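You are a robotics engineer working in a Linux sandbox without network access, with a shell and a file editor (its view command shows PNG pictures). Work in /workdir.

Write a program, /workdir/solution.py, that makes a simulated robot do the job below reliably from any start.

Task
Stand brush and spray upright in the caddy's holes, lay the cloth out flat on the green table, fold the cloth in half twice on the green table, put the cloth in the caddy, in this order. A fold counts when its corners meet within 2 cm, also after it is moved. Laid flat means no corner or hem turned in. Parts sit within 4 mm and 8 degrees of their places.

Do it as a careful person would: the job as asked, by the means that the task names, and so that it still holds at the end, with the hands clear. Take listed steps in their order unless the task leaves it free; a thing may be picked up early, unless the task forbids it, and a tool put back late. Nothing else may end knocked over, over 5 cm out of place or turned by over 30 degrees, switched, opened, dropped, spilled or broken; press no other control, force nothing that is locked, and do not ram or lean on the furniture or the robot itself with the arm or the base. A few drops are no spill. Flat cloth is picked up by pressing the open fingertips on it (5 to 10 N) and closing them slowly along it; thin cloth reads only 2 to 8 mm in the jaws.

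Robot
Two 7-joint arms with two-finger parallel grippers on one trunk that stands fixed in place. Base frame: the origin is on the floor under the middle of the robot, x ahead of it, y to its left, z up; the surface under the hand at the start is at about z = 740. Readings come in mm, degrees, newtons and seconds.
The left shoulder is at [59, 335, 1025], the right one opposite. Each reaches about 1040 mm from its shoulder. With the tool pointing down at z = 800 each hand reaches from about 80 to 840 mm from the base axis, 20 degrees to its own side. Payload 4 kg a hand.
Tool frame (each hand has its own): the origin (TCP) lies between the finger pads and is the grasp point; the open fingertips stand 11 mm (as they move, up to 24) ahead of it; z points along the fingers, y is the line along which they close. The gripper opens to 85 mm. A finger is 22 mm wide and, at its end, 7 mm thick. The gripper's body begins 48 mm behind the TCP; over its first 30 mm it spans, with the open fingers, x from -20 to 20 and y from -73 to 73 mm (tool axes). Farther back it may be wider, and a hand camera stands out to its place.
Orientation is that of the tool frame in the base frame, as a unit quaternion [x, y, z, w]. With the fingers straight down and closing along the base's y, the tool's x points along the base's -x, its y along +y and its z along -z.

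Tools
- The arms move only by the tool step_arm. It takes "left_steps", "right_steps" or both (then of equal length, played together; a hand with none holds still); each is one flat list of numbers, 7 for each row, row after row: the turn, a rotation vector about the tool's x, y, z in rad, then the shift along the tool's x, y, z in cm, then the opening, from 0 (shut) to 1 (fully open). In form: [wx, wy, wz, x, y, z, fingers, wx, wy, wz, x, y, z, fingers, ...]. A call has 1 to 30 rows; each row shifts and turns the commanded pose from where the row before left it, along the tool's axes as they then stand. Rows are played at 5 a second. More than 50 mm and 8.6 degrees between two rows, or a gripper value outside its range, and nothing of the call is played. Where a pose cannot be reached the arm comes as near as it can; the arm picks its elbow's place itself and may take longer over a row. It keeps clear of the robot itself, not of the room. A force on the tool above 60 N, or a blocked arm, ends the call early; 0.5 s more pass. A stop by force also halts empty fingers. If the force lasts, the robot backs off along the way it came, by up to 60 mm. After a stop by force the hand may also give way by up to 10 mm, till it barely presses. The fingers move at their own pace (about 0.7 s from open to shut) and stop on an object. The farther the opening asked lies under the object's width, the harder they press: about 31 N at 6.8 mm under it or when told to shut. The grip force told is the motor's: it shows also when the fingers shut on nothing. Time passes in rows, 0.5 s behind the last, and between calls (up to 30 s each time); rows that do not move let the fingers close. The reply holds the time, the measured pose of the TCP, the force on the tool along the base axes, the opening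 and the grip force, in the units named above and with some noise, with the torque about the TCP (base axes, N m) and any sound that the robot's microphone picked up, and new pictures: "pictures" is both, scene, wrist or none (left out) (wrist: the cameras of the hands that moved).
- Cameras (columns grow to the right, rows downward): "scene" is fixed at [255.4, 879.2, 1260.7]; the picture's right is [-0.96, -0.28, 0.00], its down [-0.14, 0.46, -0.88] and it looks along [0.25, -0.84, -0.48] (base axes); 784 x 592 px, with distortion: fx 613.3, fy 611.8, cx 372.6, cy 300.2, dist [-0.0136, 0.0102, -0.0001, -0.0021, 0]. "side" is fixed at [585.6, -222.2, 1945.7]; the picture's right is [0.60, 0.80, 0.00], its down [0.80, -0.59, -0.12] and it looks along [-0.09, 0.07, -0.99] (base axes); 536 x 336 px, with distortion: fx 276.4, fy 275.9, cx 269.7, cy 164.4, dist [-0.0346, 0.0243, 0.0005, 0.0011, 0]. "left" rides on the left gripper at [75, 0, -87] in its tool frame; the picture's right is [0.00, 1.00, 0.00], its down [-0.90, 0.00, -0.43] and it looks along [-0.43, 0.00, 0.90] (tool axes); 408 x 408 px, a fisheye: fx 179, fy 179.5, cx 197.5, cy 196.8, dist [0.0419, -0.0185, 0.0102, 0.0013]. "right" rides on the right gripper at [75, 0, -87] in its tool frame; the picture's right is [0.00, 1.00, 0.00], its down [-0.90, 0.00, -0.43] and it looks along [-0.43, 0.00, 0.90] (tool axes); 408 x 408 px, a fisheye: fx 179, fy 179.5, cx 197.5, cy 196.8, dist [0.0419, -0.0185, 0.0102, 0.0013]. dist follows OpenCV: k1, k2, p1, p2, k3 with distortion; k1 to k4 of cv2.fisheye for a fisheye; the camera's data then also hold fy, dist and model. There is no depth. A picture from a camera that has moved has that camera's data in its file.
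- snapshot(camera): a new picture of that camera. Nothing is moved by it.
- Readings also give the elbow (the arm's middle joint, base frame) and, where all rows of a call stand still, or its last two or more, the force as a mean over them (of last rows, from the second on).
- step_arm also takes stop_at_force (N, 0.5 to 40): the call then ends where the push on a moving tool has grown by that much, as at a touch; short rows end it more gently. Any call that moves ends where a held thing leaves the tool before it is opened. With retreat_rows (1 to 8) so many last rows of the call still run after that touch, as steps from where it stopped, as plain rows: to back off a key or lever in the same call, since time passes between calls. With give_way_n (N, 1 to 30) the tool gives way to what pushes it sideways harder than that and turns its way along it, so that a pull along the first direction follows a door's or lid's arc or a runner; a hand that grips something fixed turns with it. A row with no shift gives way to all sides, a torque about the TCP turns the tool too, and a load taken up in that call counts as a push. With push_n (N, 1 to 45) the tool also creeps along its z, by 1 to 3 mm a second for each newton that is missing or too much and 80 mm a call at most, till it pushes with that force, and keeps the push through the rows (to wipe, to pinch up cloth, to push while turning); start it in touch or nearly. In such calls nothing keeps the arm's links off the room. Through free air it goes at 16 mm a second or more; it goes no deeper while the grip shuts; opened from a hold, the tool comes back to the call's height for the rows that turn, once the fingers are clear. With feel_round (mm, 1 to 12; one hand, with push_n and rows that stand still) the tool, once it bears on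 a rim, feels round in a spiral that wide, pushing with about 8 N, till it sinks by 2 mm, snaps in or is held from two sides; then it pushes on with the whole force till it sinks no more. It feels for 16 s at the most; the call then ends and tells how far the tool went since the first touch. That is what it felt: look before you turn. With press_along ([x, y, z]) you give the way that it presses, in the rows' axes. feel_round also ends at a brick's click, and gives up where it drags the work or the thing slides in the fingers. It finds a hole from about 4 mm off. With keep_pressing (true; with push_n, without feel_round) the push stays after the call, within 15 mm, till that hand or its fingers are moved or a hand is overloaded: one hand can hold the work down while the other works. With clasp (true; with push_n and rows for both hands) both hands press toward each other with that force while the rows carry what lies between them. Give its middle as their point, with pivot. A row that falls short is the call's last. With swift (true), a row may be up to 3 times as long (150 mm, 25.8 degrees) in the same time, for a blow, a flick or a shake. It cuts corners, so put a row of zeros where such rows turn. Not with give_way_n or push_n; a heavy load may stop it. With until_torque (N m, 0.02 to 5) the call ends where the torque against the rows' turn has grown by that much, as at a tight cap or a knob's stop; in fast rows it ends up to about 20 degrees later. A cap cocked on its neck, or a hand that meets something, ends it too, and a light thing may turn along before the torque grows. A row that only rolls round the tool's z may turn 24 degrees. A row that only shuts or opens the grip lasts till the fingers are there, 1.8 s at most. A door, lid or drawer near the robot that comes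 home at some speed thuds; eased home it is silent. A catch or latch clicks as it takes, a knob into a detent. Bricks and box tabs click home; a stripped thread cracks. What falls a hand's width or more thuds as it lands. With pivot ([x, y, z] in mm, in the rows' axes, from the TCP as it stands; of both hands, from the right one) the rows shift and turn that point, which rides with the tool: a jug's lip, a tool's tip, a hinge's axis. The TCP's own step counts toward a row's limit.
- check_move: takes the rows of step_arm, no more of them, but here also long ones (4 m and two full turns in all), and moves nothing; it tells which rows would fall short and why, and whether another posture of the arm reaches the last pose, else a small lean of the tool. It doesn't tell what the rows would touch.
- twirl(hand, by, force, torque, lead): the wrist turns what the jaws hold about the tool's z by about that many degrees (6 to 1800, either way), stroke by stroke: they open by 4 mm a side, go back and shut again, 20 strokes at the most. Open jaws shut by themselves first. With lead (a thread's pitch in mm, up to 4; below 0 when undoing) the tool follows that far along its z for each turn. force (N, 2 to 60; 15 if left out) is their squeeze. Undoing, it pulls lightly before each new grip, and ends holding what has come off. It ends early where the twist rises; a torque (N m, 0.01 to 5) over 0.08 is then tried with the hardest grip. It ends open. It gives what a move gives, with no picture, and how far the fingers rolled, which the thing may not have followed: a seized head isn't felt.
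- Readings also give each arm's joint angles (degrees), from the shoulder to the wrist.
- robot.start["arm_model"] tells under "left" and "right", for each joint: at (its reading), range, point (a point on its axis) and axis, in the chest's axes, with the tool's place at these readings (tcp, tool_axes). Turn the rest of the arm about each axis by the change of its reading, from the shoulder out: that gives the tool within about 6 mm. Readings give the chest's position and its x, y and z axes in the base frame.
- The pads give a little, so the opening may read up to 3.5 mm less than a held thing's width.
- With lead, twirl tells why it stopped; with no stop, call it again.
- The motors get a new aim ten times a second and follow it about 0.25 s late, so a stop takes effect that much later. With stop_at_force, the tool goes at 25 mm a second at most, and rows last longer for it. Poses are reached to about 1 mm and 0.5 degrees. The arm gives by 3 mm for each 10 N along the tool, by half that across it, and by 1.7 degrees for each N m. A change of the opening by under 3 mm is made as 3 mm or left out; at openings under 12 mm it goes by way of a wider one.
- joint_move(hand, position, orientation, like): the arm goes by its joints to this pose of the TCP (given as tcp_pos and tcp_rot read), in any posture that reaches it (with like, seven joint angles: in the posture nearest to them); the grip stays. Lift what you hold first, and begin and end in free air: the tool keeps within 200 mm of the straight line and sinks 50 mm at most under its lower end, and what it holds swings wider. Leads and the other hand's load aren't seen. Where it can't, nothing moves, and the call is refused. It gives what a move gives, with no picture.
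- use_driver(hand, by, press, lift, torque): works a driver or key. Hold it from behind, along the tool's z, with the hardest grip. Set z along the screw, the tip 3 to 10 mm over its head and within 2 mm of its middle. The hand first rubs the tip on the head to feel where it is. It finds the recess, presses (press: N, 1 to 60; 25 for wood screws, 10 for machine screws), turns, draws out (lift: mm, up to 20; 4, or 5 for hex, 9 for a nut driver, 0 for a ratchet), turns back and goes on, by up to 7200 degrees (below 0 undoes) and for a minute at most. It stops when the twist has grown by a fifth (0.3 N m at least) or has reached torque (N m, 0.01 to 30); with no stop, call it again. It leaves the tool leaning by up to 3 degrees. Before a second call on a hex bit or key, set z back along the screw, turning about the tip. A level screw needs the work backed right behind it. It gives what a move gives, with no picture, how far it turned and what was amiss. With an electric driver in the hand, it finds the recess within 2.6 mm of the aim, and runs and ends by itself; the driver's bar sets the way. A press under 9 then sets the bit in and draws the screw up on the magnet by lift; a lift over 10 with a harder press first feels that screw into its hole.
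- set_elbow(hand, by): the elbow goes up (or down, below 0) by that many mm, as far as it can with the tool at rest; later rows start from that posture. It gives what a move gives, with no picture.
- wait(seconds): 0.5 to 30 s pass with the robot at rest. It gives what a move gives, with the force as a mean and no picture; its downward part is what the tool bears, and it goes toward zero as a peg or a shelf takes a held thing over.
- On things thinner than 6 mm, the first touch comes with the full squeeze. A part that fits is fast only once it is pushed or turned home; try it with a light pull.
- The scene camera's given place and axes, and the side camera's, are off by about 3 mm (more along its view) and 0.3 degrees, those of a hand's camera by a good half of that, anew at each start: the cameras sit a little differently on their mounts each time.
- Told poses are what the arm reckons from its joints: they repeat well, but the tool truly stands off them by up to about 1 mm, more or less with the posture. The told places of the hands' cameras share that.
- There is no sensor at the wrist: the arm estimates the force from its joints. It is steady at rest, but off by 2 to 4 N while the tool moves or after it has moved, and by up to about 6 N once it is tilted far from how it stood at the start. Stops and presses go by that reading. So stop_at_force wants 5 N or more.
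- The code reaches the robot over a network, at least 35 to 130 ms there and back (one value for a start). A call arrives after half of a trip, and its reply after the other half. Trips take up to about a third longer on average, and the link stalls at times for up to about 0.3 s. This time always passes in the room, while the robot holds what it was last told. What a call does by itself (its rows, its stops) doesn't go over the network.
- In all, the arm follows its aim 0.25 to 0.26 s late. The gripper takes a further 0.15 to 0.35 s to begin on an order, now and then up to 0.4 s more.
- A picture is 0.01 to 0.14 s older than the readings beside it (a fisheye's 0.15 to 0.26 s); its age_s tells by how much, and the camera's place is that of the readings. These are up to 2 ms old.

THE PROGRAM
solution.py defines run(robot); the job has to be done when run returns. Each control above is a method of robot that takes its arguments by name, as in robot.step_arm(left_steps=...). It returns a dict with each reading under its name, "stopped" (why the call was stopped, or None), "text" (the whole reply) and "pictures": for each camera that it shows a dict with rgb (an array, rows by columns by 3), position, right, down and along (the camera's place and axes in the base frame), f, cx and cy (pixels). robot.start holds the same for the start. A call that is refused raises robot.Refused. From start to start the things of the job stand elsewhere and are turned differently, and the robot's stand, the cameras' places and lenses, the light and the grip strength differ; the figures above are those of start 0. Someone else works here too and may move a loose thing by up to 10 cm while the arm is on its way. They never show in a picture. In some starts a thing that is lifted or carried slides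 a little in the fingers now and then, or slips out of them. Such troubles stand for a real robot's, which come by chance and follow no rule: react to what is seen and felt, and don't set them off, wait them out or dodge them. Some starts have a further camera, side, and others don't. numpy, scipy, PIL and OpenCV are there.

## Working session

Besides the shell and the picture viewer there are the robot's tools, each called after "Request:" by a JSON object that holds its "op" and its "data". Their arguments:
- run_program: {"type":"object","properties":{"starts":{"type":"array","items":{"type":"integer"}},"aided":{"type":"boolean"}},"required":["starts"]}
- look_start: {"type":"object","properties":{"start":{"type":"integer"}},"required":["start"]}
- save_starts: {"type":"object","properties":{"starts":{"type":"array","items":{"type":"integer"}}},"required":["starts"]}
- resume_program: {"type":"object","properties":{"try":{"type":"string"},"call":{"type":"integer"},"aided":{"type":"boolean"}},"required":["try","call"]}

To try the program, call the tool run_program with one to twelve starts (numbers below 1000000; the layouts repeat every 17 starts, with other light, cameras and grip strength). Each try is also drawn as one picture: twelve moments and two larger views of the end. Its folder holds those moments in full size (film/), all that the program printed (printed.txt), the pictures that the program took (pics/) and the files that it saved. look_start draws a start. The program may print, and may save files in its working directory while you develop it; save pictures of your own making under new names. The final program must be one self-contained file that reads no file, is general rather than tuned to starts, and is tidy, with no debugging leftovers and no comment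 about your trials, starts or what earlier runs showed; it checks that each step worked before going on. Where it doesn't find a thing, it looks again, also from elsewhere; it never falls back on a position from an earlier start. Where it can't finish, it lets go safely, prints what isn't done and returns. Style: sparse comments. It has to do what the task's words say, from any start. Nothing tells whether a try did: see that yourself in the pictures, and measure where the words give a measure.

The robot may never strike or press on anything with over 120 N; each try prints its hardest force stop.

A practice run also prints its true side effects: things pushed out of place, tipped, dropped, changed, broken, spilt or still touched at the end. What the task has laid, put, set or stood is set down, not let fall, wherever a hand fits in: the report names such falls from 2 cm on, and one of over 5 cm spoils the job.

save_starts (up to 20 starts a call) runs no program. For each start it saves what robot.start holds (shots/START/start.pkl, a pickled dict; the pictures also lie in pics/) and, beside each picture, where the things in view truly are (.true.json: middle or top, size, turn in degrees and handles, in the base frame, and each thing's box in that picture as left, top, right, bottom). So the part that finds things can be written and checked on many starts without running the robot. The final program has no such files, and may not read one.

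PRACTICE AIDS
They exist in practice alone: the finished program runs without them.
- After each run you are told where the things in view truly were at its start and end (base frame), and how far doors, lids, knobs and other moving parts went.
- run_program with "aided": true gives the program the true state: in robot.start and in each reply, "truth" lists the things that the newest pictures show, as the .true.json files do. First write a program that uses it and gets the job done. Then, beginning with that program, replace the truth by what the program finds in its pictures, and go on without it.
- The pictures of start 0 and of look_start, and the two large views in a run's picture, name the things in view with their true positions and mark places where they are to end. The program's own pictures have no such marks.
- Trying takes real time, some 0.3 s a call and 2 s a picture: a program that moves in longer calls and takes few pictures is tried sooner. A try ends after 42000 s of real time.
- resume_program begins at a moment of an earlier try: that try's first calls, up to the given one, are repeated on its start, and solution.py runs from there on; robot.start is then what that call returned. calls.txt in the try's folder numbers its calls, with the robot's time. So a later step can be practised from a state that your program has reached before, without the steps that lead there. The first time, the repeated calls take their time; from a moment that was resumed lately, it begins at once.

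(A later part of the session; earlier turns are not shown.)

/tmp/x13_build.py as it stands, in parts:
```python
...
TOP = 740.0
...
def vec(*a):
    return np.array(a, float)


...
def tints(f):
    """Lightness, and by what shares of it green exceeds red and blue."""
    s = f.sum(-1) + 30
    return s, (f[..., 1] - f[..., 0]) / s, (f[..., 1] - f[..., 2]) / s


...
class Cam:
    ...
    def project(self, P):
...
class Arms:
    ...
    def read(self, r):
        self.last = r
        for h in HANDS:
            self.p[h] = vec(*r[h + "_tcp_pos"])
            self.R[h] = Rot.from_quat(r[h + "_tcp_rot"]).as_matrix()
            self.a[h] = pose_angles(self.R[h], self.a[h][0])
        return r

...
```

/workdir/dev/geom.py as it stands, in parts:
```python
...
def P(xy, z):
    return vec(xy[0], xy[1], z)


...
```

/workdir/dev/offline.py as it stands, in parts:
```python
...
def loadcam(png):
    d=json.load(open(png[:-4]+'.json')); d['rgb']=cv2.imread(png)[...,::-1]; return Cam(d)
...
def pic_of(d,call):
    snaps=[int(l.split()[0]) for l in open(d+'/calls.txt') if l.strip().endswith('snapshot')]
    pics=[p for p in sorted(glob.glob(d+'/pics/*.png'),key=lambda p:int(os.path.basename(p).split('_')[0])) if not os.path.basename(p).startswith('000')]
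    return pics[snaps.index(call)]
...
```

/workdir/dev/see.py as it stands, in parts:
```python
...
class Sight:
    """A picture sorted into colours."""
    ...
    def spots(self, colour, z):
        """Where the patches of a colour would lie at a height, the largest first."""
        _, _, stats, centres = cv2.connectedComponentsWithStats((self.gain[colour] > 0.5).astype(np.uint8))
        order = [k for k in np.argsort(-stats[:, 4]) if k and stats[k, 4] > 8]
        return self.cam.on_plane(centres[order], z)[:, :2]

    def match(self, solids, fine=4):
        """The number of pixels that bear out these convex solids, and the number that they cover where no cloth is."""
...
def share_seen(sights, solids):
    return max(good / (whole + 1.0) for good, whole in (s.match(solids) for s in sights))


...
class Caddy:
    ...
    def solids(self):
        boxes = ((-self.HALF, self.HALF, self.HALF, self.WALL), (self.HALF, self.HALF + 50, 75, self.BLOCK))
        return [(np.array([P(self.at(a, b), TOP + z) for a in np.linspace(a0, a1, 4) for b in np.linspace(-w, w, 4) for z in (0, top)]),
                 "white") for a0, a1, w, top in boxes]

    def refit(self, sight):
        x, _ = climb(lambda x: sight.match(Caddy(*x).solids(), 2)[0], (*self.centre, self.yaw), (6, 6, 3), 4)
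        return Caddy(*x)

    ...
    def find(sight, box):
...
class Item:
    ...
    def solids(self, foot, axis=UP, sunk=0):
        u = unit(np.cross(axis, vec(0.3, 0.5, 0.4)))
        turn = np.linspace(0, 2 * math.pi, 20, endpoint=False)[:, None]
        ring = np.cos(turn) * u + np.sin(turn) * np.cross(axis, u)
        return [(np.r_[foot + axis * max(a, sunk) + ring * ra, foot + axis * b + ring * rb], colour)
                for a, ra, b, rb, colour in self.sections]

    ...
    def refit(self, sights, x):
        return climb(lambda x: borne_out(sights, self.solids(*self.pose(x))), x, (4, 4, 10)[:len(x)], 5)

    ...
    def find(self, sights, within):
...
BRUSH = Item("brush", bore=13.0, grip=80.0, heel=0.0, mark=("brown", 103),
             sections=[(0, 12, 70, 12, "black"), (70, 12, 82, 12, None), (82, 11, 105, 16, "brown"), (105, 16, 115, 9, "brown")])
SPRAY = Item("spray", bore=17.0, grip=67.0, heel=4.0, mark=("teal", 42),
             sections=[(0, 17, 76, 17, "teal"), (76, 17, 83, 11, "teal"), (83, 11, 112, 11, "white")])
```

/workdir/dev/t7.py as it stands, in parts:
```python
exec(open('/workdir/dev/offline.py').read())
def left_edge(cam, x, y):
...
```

View /tmp/m.png

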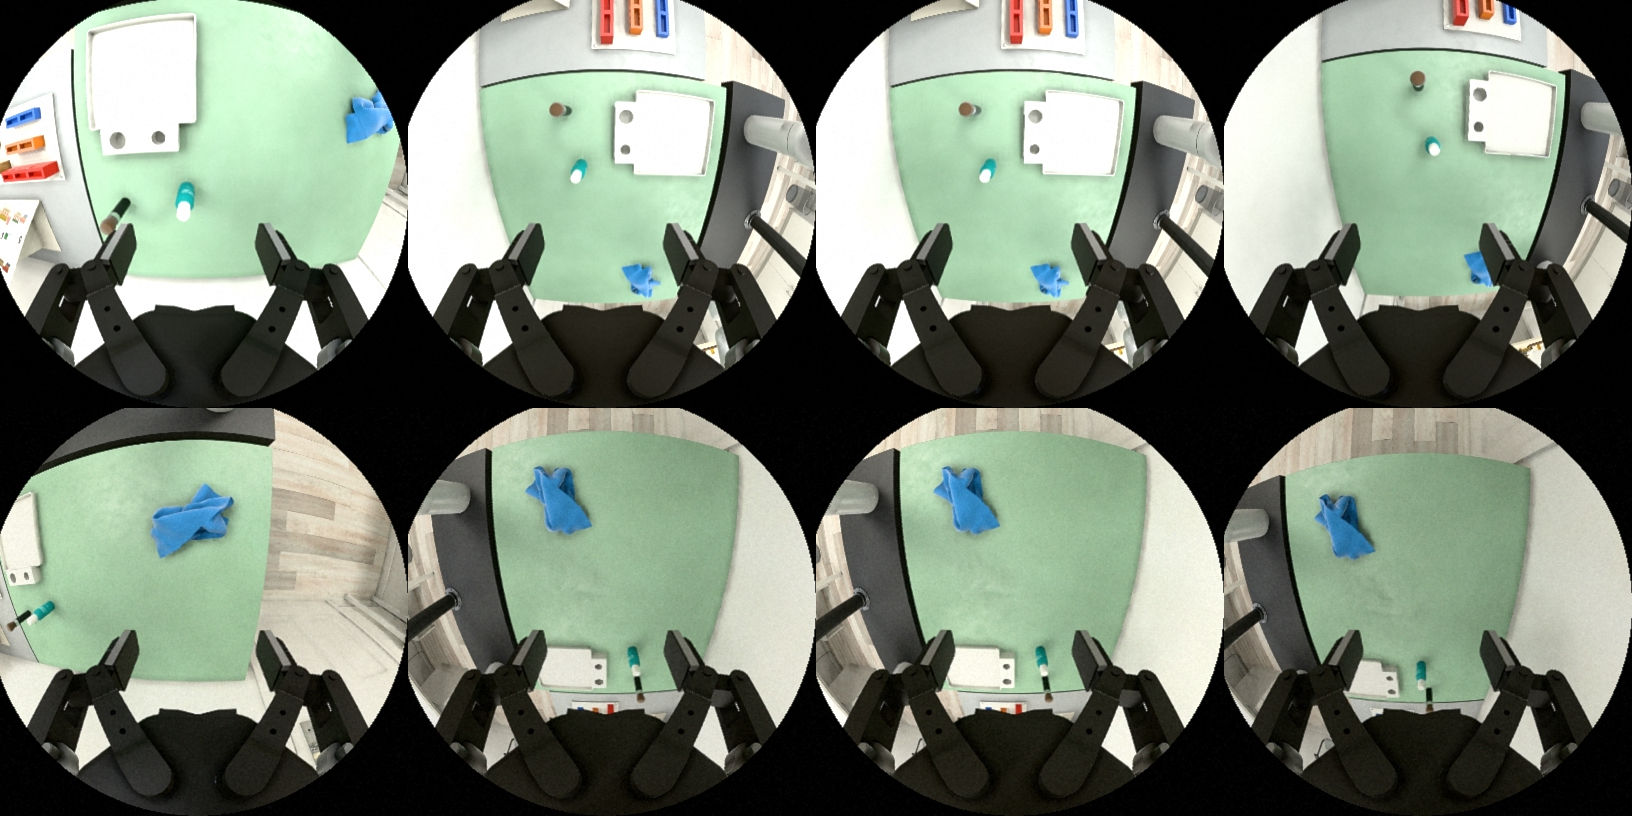

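```bash
cd /workdir; cat > /tmp/d1.py <<'E'
exec(open('/workdir/dev/offline.py').read())
d='/workdir/runs/051_start134/pics/'
inside=lambda xy:184<xy[0]<888 and -438<xy[1]<450
for n in (6,14,18):
    S=[Sight(loadcam(d+'%03d_%s.png'%(n+i,c))) for i,c in enumerate(('right','left','scene'))]
    for s in S:
        u,v=s.cam.project(vec(623,-337,848)).round().astype(int)
        f=cv2.GaussianBlur(s.cam.rgb,(0,0),0.7)
        if 0<=v<s.cam.h: print(n,'px',u,v,f[v,u],[np.round(x,3) for x in tints(f[v,u])],'gain',s.gain['brown'][v,u],'spots',[p.round() for p in s.spots('brown',843) if inside(p)][:5],'share',share_seen([s],BRUSH.solids(vec(623,-337,740))),s.match(BRUSH.solids(vec(623,-337,740))))
    print(BRUSH.find(S,inside), SPRAY.find(S,inside))
E
python3 /tmp/d1.py
```

```text
6 px 150 110 [101.8  79.7  58.7] [np.float32(270.19), np.float32(-0.082), np.float32(0.078)] gain 1.0 spots [array([ 628., -338.]), array([ 257., -420.])] share 0.18100261775071272 (45.11507992791196, 248.25098039215686)
6 px 233 292 [99.8 84.6 67.8] [np.float32(282.206), np.float32(-0.054), np.float32(0.059)] gain 0.0 spots [] share 0.17946517309025717 (31.17415624326643, 172.70588235294116)
6 px 377 211 [61.9 45.3 19.2] [np.float32(156.384), np.float32(-0.106), np.float32(0.167)] gain 1.0 spots [array([ 621., -332.]), array([ 450., -386.]), array([ 386., -362.]), array([ 409., -158.]), array([ 451., -121.])] share 0.05314671839494615 (37.543883966707504, 705.4196078431372)
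None [ 592.  -197.1]
14 px 195 78 [101.1  79.2  57.7] [np.float32(267.938), np.float32(-0.082), np.float32(0.08)] gain 1.0 spots [array([ 627., -339.]), array([ 277., -409.])] share 0.264613420225313 (66.22495633474216, 249.27058823529413)
14 px 206 303 [80.9 70.8 54. ] [np.float32(235.622), np.float32(-0.043), np.float32(0.071)] gain 0.0 spots [] share 0.04776039648588879 (7.634546202187447, 158.85098039215686)
14 px 377 211 [61.6 45.5 19.3] [np.float32(156.307), np.float32(-0.103), np.float32(0.168)] gain 1.0 spots [array([ 621., -333.]), array([ 450., -389.]), array([ 386., -361.]), array([ 545., -240.]), array([ 409., -158.])] share 0.04895306474176939 (34.58140479760044, 705.4196078431372)
None [ 590.8 -193.6]
18 px 112 137 [101.   78.5  57.2] [np.float32(266.703), np.float32(-0.084), np.float32(0.08)] gain 1.0 spots [array([ 628., -338.]), array([ 237., -430.])] share 0.34570215003161886 (94.44853877805028, 272.2078431372549)
18 px 261 282 [97.7 82.2 65. ] [np.float32(274.882), np.float32(-0.057), np.float32(0.063)] gain 0.0 spots [] share -0.1696492973219674 (-30.717832768430895, 180.06666666666666)
18 px 377 211 [57.1 41.1 16.5] [np.float32(144.707), np.float32(-0.11), np.float32(0.17)] gain 1.0 spots [array([ 621., -332.]), array([ 450., -386.]), array([ 386., -362.]), array([ 550., -251.]), array([ 409., -158.])] share 0.07563645722414324 (53.43107645092349, 705.4196078431372)
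None [ 592.1 -197.2]
```

```bash
cd /workdir; cat >> /tmp/d1.py <<'E'
rows=[]
for n in (6,14,18):
    S=[Sight(loadcam(d+'%03d_%s.png'%(n+i,c))) for i,c in enumerate(('right','left','scene'))]
    x,v=BRUSH.refit(S,(623,-337)); print(x,v,[np.round(s.match(BRUSH.solids(P(x,TOP))),0) for s in S])
    x1,v=BRUSH.refit(S[:1],(623,-337)); print('  alone',x1,v,[np.round(s.match(BRUSH.solids(P(x1,TOP))),0) for s in S[:1]])
    row=[]
    for s in (S[0],S[2]):
        u,v=s.cam.project(vec(623,-337,800)).round().astype(int); r=20 if s.cam.fish else 40
        cut=lambda a:a[v-r:v+r,u-r:u+r]
        big=lambda a:cv2.resize(np.clip(a,0,255).astype(np.uint8),(280,280),interpolation=cv2.INTER_NEAREST)
        im=big(cut(s.cam.rgb)[...,::-1]); 
        for pts,c in BRUSH.solids(P(x,TOP)):
            cv2.polylines(im,[cv2.convexHull(((s.cam.project(pts)-(u-r,v-r)+0.5)*140/r).astype(np.int32))],True,(0,0,255),1)
        row+=[im]+[cv2.cvtColor(big(128+127*cut(s.gain[k])),cv2.COLOR_GRAY2BGR) for k in('brown','black')]
    rows.append(np.hstack(row))
cv2.imwrite('/tmp/m.png',np.vstack(rows))
E
python3 /tmp/d1.py | tail -6
```

```text
[ 624.  -339.5] 118.09977627146223 [array([ 56., 250.]), array([ 24., 172.]), array([ 38., 708.])]
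  alone [ 628.5 -337.5] 79.97703715384591 [array([ 80., 250.])]
[ 624. -339.] 114.66654298954424 [array([ 78., 250.]), array([  3., 159.]), array([ 34., 705.])]
  alone [ 628.2 -338.2] 100.39217316376093 [array([100., 251.])]
[ 624.2 -338.5] 128.84401251780344 [array([112., 272.]), array([-35., 179.]), array([ 52., 708.])]
  alone [ 627.5 -337.5] 135.3125336108839 [array([135., 272.])]
```

View /tmp/m.png

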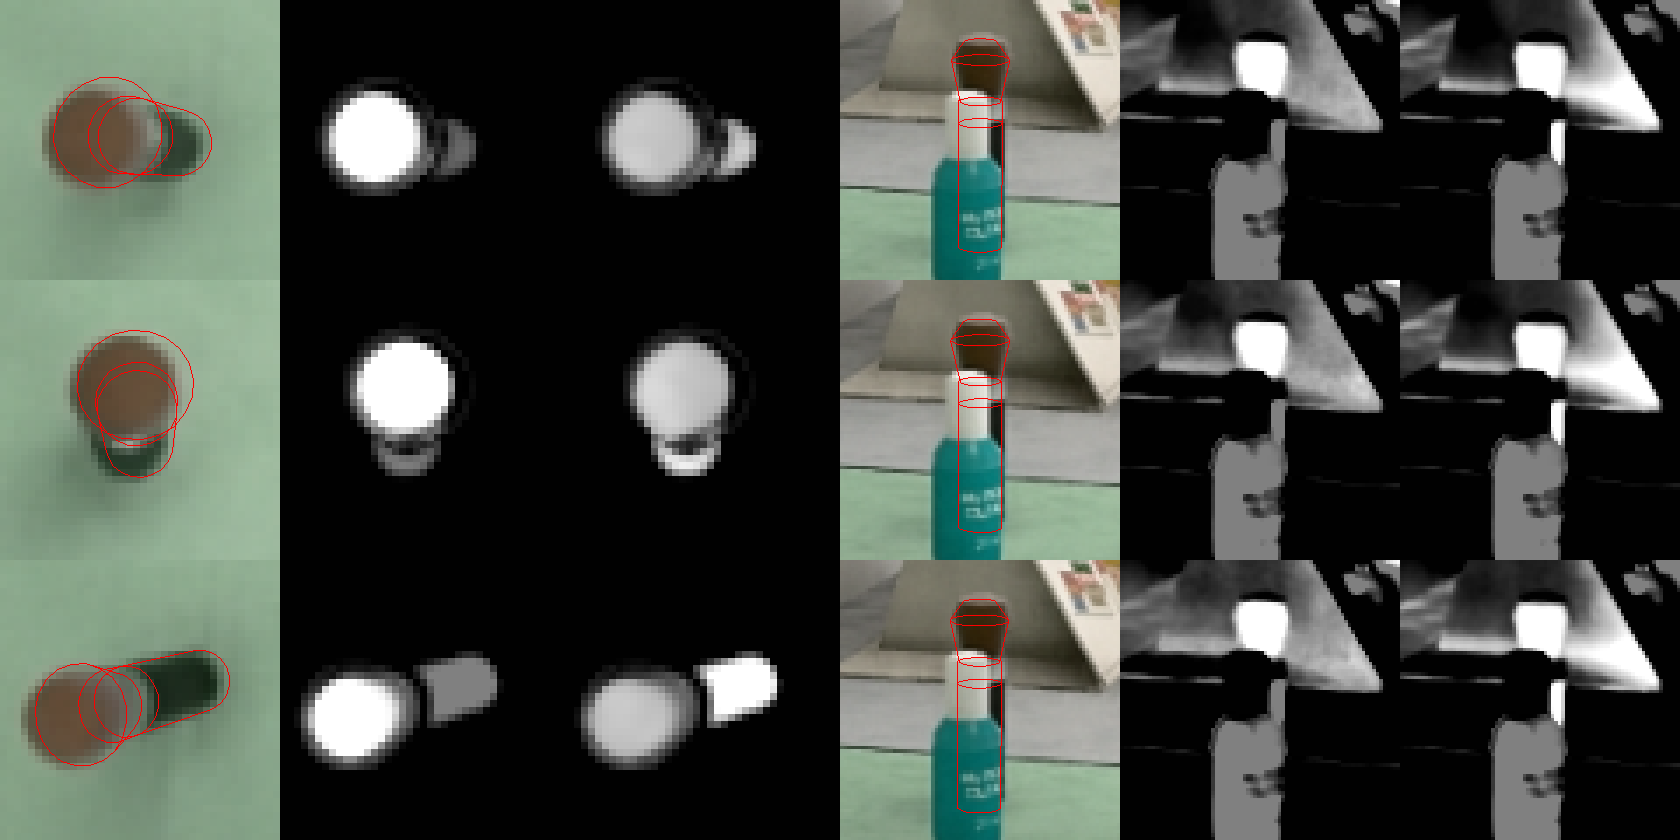

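```bash
cd /workdir; python3 - <<'E'
exec(open('/workdir/dev/offline.py').read())
d='/workdir/runs/051_start136'
ims=[]
for c in (19,26,29,33,38,42,47,51,60,64,73,77):
    try: f=pic_of(d,c)
    except ValueError: print('no',c); continue
    im=cv2.imread(f); im=cv2.resize(im,(408,408)); cv2.putText(im,str(c),(5,20),0,0.7,(0,0,255),2); ims.append(im)
while len(ims)%4: ims.append(ims[0]*0)
cv2.imwrite('/tmp/m.png',np.vstack([np.hstack(ims[i:i+4]) for i in range(0,len(ims),4)]))
E
```

```text
(no output)
```

View /tmp/m.png

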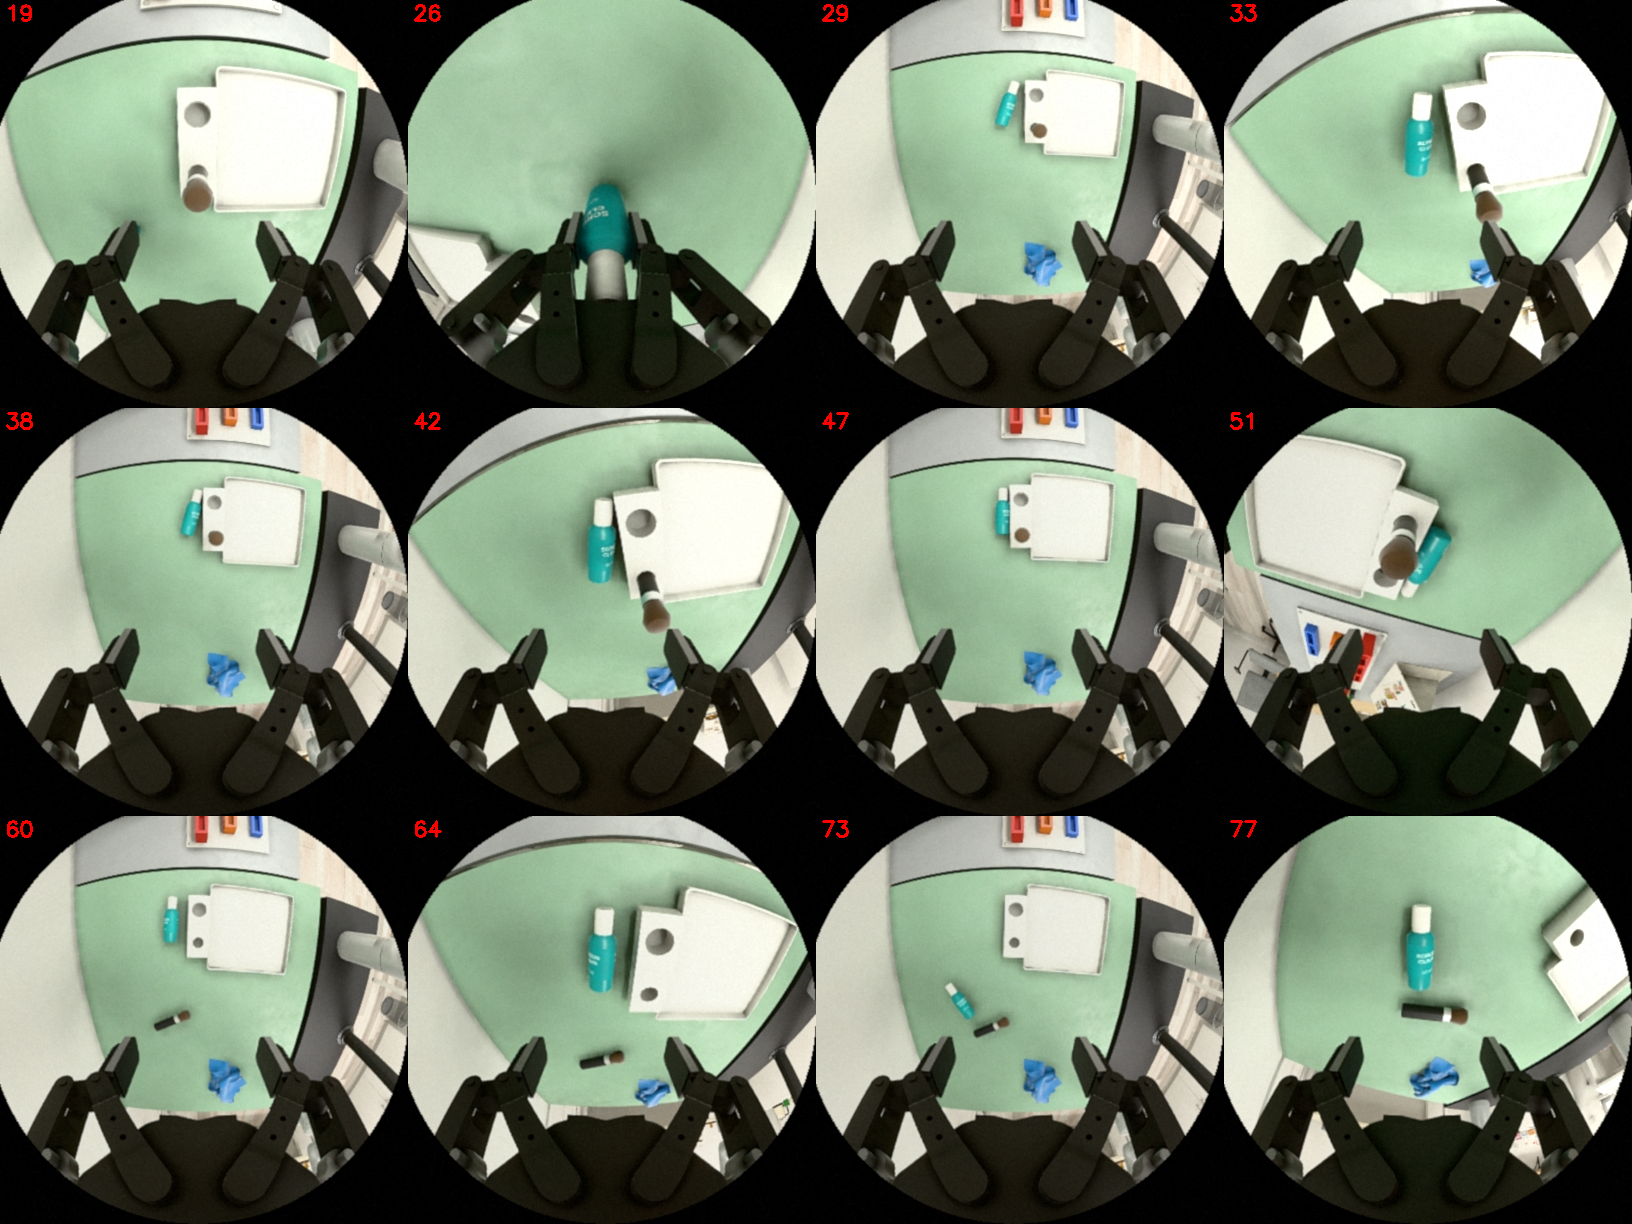

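```bash
cd /workdir; grep -l "left the tool" runs/0[2-5]*_start*/log.txt | while read f; do awk -v f=$f '/stage\?|first call/{exit} /left the tool/{print f, $1,$2}' $f; done; ls -d runs/0[2-5]*_start* | wc -l; cd runs/051_start133; python3 - <<'E'
import cv2,glob,numpy as np,re
fs=[f for f in sorted(glob.glob('*.png')) if re.search('wipe|relay|first|end',f)]
ims=[]
for f in fs:
    im=cv2.imread(f); b=im.astype(int); m=(b[...,0]-b[...,1]>30)
    ys,xs=np.nonzero(m); cy,cx=int(np.median(ys)),int(np.median(xs))
    im=cv2.copyMakeBorder(im,250,250,250,250,0)[cy+40:cy+460,cx+40:cx+460]
    im=cv2.resize(im,(280,280),interpolation=cv2.INTER_AREA); cv2.putText(im,f[:-4],(3,15),0,0.5,(0,0,0),1); ims.append(im)
ims=ims[1:]
while len(ims)%7: ims.append(ims[0]*0)
cv2.imwrite('/tmp/m.png',np.vstack([np.hstack(ims[i:i+7]) for i in range(0,len(ims),7)]))
E
grep -E "^== .*(wipe|relay|first|end)" log.txt | sed -E 's/ t=.*true//'
```

```text
runs/028_start45/log.txt #28 t=50.0
runs/030_start55/log.txt #27 t=49.8
runs/030_start63/log.txt #28 t=52.0
runs/030_start63/log.txt #40 t=74.0
runs/031_start70/log.txt #31 t=54.1
runs/031_start70/log.txt #46 t=81.0
runs/031_start72/log.txt #28 t=50.6
runs/049_start105/log.txt #30 t=51.6
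runs/050_start127/log.txt #28 t=48.2
runs/051_start136/log.txt #27 t=47.1
runs/051_start136/log.txt #81 t=144.4
120
== 03 first call=48 [[446, 123, 741], [355, 143, 741], [292, 143, 749], [425, 87, 741]] top 794.0 open 0.21
== 07 wipe call=86 [[248, -163, 746], [547, -130, 741], [535, 139, 741], [304, 101, 768]] top 783.0 open 0.74
== 08 wipe call=93 [[260, -159, 745], [564, -128, 744], [586, 136, 745], [312, 111, 750]] top 765.0 open 0.85
== 09 relay1 call=100 [[269, -141, 746], [574, -128, 747], [590, 167, 748], [320, 130, 750]] top 758.0 open 0.92
== 10 relay1 call=111 [[554, -151, 745], [548, 162, 741], [250, 153, 749], [303, -114, 756]] top 756.0 open 0.92
== 11 wipe call=122 [[246, -159, 747], [539, -159, 752], [532, 143, 742], [295, 114, 758]] top 765.0 open 0.87
== 12 wipe call=129 [[251, -153, 746], [547, -155, 752], [573, 149, 745], [301, 114, 746]] top 755.0 open 0.94
== 13 wipe call=136 [[246, -148, 745], [551, -157, 752], [568, 147, 744], [300, 114, 746]] top 753.0 open 0.94
== 14 wipe call=143 [[245, -147, 745], [546, -153, 752], [574, 151, 745], [304, 120, 745]] top 753.0 open 0.94
== 15 wipe call=150 [[261, -147, 745], [568, -145, 752], [564, 159, 744], [307, 122, 746]] top 752.0 open 0.94
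== 16 first call=157 [[259, -151, 746], [564, -140, 752], [566, 162, 744], [301, 121, 747]] top 752.0 open 0.96
== 21 wipe call=198 [[536, -128, 746], [535, 141, 741], [226, 163, 745], [291, -95, 741]] top 766.0 open 0.79
== 22 relay1 call=205 [[539, -127, 750], [530, 153, 742], [224, 150, 744], [291, -92, 741]] top 764.0 open 0.81
== 23 wipe call=217 [[256, -157, 753], [556, -160, 747], [538, 143, 742], [302, 119, 755]] top 769.0 open 0.87
== 24 wipe call=224 [[259, -155, 755], [557, -157, 747], [559, 149, 748], [303, 118, 755]] top 764.0 open 0.89
== 25 relay1 call=231 [[271, -151, 755], [573, -148, 748], [564, 162, 748], [308, 119, 753]] top 755.0 open 0.92
== 26 relay1 call=242 [[263, -158, 754], [551, -150, 742], [544, 158, 746], [305, 118, 753]] top 766.0 open 0.87
== 27 relay1 call=253 [[530, -146, 748], [523, 158, 750], [261, 153, 750], [303, -111, 754]] top 761.0 open 0.8
== 28 first call=265 [[523, -154, 748], [522, 146, 741], [316, 149, 751], [351, -116, 755]] top 766.0 open 0.63
== 31 wipe call=295 [[266, -104, 744], [477, -138, 771], [475, 148, 743], [377, 150, 754]] top 771.0 open 0.73
== 32 wipe call=302 [[269, -94, 744], [473, -136, 758], [523, 161, 741], [383, 150, 746]] top 765.0 open 0.74
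== 33 relay1 call=309 [[275, -87, 744], [478, -132, 758], [526, 162, 743], [388, 151, 745]] top 758.0 open 0.75
== 34 relay1 call=320 [[318, -162, 744], [508, -152, 771], [472, 150, 743], [348, 111, 748]] top 771.0 open 0.68
== 35 relay1 call=333 [[314, -168, 744], [475, -151, 765], [474, 151, 741], [345, 105, 750]] top 765.0 open 0.66
== 36 first call=345 [[361, -193, 744], [496, -152, 769], [491, 148, 741], [352, 82, 750]] top 769.0 open 0.63
== 39 wipe call=374 [[242, -106, 752], [530, -133, 747], [503, 142, 745], [336, 127, 741]] top 773.0 open 0.74
== 40 wipe call=381 [[242, -109, 746], [530, -133, 747], [503, 142, 745], [335, 126, 741]] top 773.0 open 0.74
== 41 end0 call=388 [[243, -111, 746], [535, -137, 749], [517, 155, 754], [335, 127, 741]] top 768.0 open 0.82
```

View /tmp/m.png

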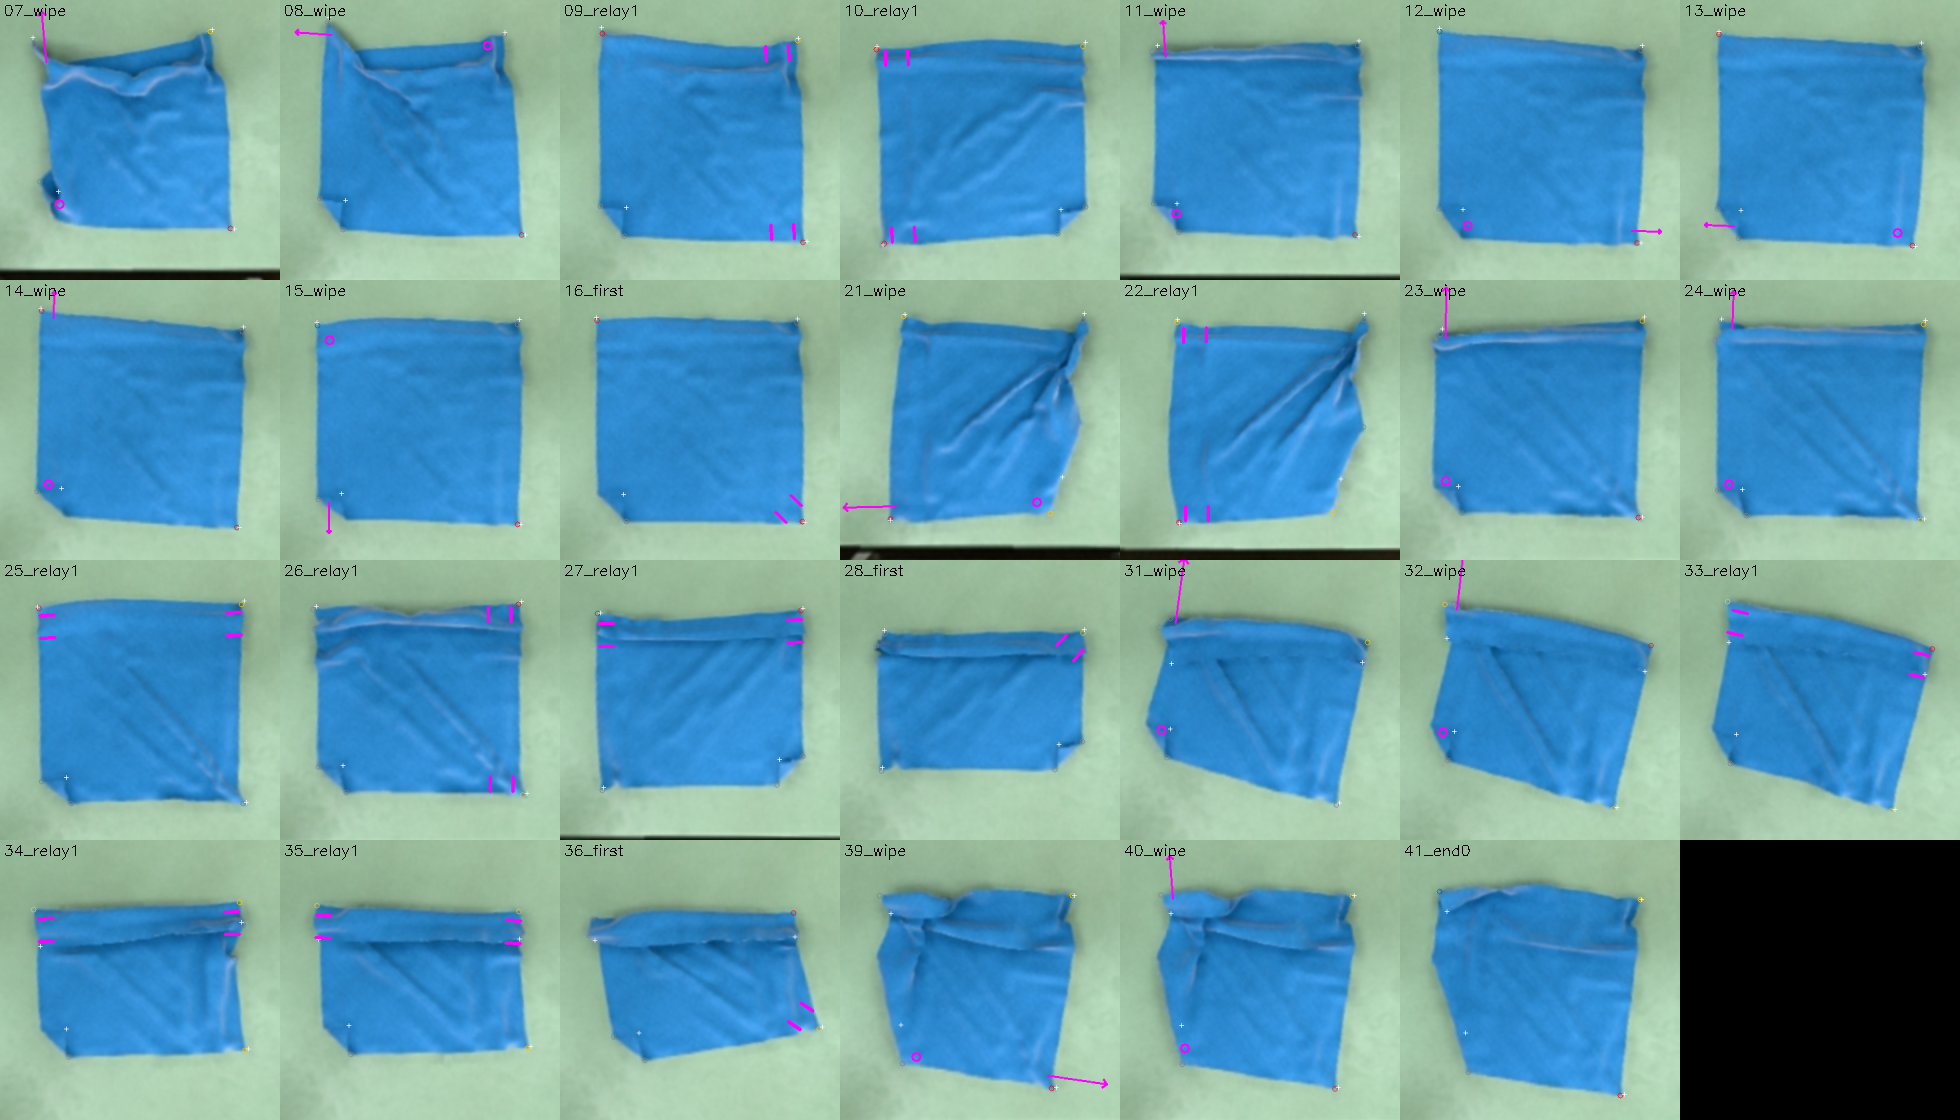

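```bash
cd /workdir; cat > seq.py <<'E'
import cv2,glob,numpy as np,re,sys,os
ims=[]
for d in sys.argv[1:]:
    fs=[f for f in sorted(glob.glob(f'/workdir/runs/{d}/*.png')) if re.search('wipe|relay|first|end0|halve|flip',os.path.basename(f))]
    for f in fs[(0 if 'resume' in d or 'from' in d else 1):]:
        im=cv2.imread(f); b=im.astype(int); m=(b[...,0]-b[...,1]>30)
        ys,xs=np.nonzero(m); cy,cx=int(np.median(ys)),int(np.median(xs))
        im=cv2.copyMakeBorder(im,250,250,250,250,0)[cy+40:cy+460,cx+40:cx+460]
        im=cv2.resize(im,(270,270),interpolation=cv2.INTER_AREA); cv2.putText(im,d[-3:]+' '+os.path.basename(f)[:-4],(3,15),0,0.5,(0,0,0),1); ims.append(im)
while len(ims)%7: ims.append(ims[0]*0)
cv2.imwrite('/tmp/m.png',np.vstack([np.hstack(ims[i:i+7]) for i in range(0,len(ims),7)]))
E
python3 seq.py 051_start135 051_start131; grep -hE "^== .*(wipe|relay|first|end|halve)" runs/051_start135/log.txt runs/051_start131/log.txt | sed -E 's/ t=.*true//'
```

```text
== 03 first call=36 [[513, 99, 741], [435, 93, 742], [324, 124, 745], [481, 103, 762]] top 826.0 open 0.19
== 07 wipe call=73 [[277, -151, 741], [582, -149, 741], [569, 153, 741], [349, 56, 741]] top 766.0 open 0.78
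== 08 relay1 call=80 [[278, -145, 741], [585, -152, 741], [568, 152, 742], [350, 55, 741]] top 765.0 open 0.79
== 09 wipe call=92 [[571, -152, 744], [552, 153, 742], [316, 172, 741], [306, -139, 741]] top 765.0 open 0.82
== 10 relay-1 call=99 [[626, -146, 741], [595, 133, 743], [322, 174, 741], [321, -132, 741]] top 753.0 open 0.96
== 11 wipe call=110 [[584, -167, 741], [545, 113, 743], [332, 152, 745], [311, -154, 741]] top 759.0 open 0.82
== 12 relay-1 call=117 [[580, -166, 741], [547, 114, 743], [282, 162, 741], [282, -154, 741]] top 751.0 open 0.95
== 13 wipe call=128 [[583, -165, 741], [546, 115, 743], [331, 154, 745], [312, -157, 741]] top 759.0 open 0.83
== 14 relay-1 call=135 [[580, -164, 741], [547, 117, 743], [281, 161, 741], [281, -154, 741]] top 751.0 open 0.95
== 15 wipe call=146 [[582, -163, 741], [545, 118, 743], [329, 156, 744], [307, -155, 741]] top 759.0 open 0.83
== 16 first call=153 [[580, -161, 741], [547, 119, 743], [278, 164, 741], [279, -152, 741]] top 751.0 open 0.96
== 19 relay1 call=183 [[552, -147, 741], [398, -136, 743], [306, 84, 741], [517, 136, 744]] top 773.0 open 0.68
== 20 wipe call=194 [[517, -161, 755], [307, -89, 756], [375, 210, 741], [565, 140, 750]] top 761.0 open 0.79
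== 21 relay-1 call=201 [[528, -150, 759], [318, -89, 756], [375, 207, 742], [567, 126, 745]] top 759.0 open 0.8
== 22 wipe call=212 [[582, -175, 745], [294, -141, 741], [285, 151, 741], [574, 134, 756]] top 759.0 open 0.92
== 23 wipe call=219 [[583, -176, 741], [272, -154, 743], [286, 152, 741], [574, 134, 756]] top 756.0 open 0.95
== 24 wipe call=233 [[578, -170, 741], [271, -154, 742], [270, 154, 741], [572, 138, 756]] top 756.0 open 0.96
== 27 halve call=245 [[578, -171, 741], [267, -155, 743], [270, 154, 741], [572, 138, 756]] top 756.0 open 0.98
== 32 end4 call=302 [[319, -296, 745], [323, -295, 752], [319, -296, 758], [326, -295, 745]] top 767.0 open 0.25
== 03 first call=39 [[433, 142, 741], [360, 154, 741], [239, 211, 745], [413, 182, 767]] top 800.0 open 0.2
== 11 relay1 call=108 [[499, 155, 745], [502, -136, 743], [272, -164, 741], [336, 100, 741]] top 761.0 open 0.74
== 12 relay-1 call=121 [[521, 147, 742], [504, -135, 741], [328, -221, 741], [252, 84, 743]] top 767.0 open 0.77
== 13 relay-1 call=132 [[579, 153, 743], [543, -138, 741], [329, -163, 741], [323, 147, 743]] top 759.0 open 0.78
== 14 wipe call=143 [[537, 154, 743], [501, -137, 741], [320, -161, 741], [293, 140, 742]] top 765.0 open 0.68
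== 15 relay1 call=150 [[537, 154, 743], [501, -135, 741], [297, -162, 741], [290, 148, 742]] top 765.0 open 0.75
== 16 wipe call=161 [[525, 152, 742], [501, -138, 741], [292, -181, 744], [271, 132, 743]] top 768.0 open 0.77
== 17 wipe call=168 [[599, 142, 741], [565, -150, 741], [305, -180, 743], [300, 133, 742]] top 755.0 open 0.92
== 18 first call=175 [[619, 133, 741], [564, -152, 741], [306, -176, 748], [316, 134, 743]] top 754.0 open 0.92
== 21 wipe call=204 [[461, 120, 744], [315, 134, 743], [264, -166, 744], [479, -133, 772]] top 772.0 open 0.75
== 22 wipe call=211 [[494, 150, 746], [282, 146, 746], [257, -154, 744], [471, -121, 773]] top 773.0 open 0.8
== 23 wipe call=218 [[504, 147, 746], [285, 140, 745], [262, -157, 745], [481, -116, 749]] top 760.0 open 0.81
== 24 wipe call=225 [[514, 150, 747], [283, 140, 742], [264, -154, 745], [481, -116, 749]] top 755.0 open 0.83
== 25 wipe call=232 [[514, 150, 747], [283, 140, 742], [264, -154, 745], [481, -116, 749]] top 755.0 open 0.83
== 26 first call=239 [[515, 149, 747], [283, 140, 742], [264, -154, 745], [481, -116, 749]] top 755.0 open 0.83
== 29 first call=269 [[263, 206, 760], [453, 86, 741], [541, -102, 744], [534, 128, 741]] top 765.0 open 0.47
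== 32 relay-1 call=298 [[456, 141, 752], [469, -149, 744], [250, -68, 745], [367, 223, 743]] top 760.0 open 0.73
== 33 wipe call=310 [[597, 138, 744], [573, -165, 751], [322, -156, 749], [318, 147, 742]] top 761.0 open 0.81
== 34 wipe call=317 [[597, 136, 744], [573, -166, 751], [264, -154, 742], [306, 157, 742]] top 753.0 open 0.95
== 37 halve call=337 [[597, 137, 744], [573, -165, 751], [266, -156, 742], [286, 157, 741]] top 751.0 open 0.97
== 42 end4 call=396 [[274, -255, 755], [276, -244, 745], [270, -246, 749], [271, -250, 750]] top 762.0 open 0.25
```

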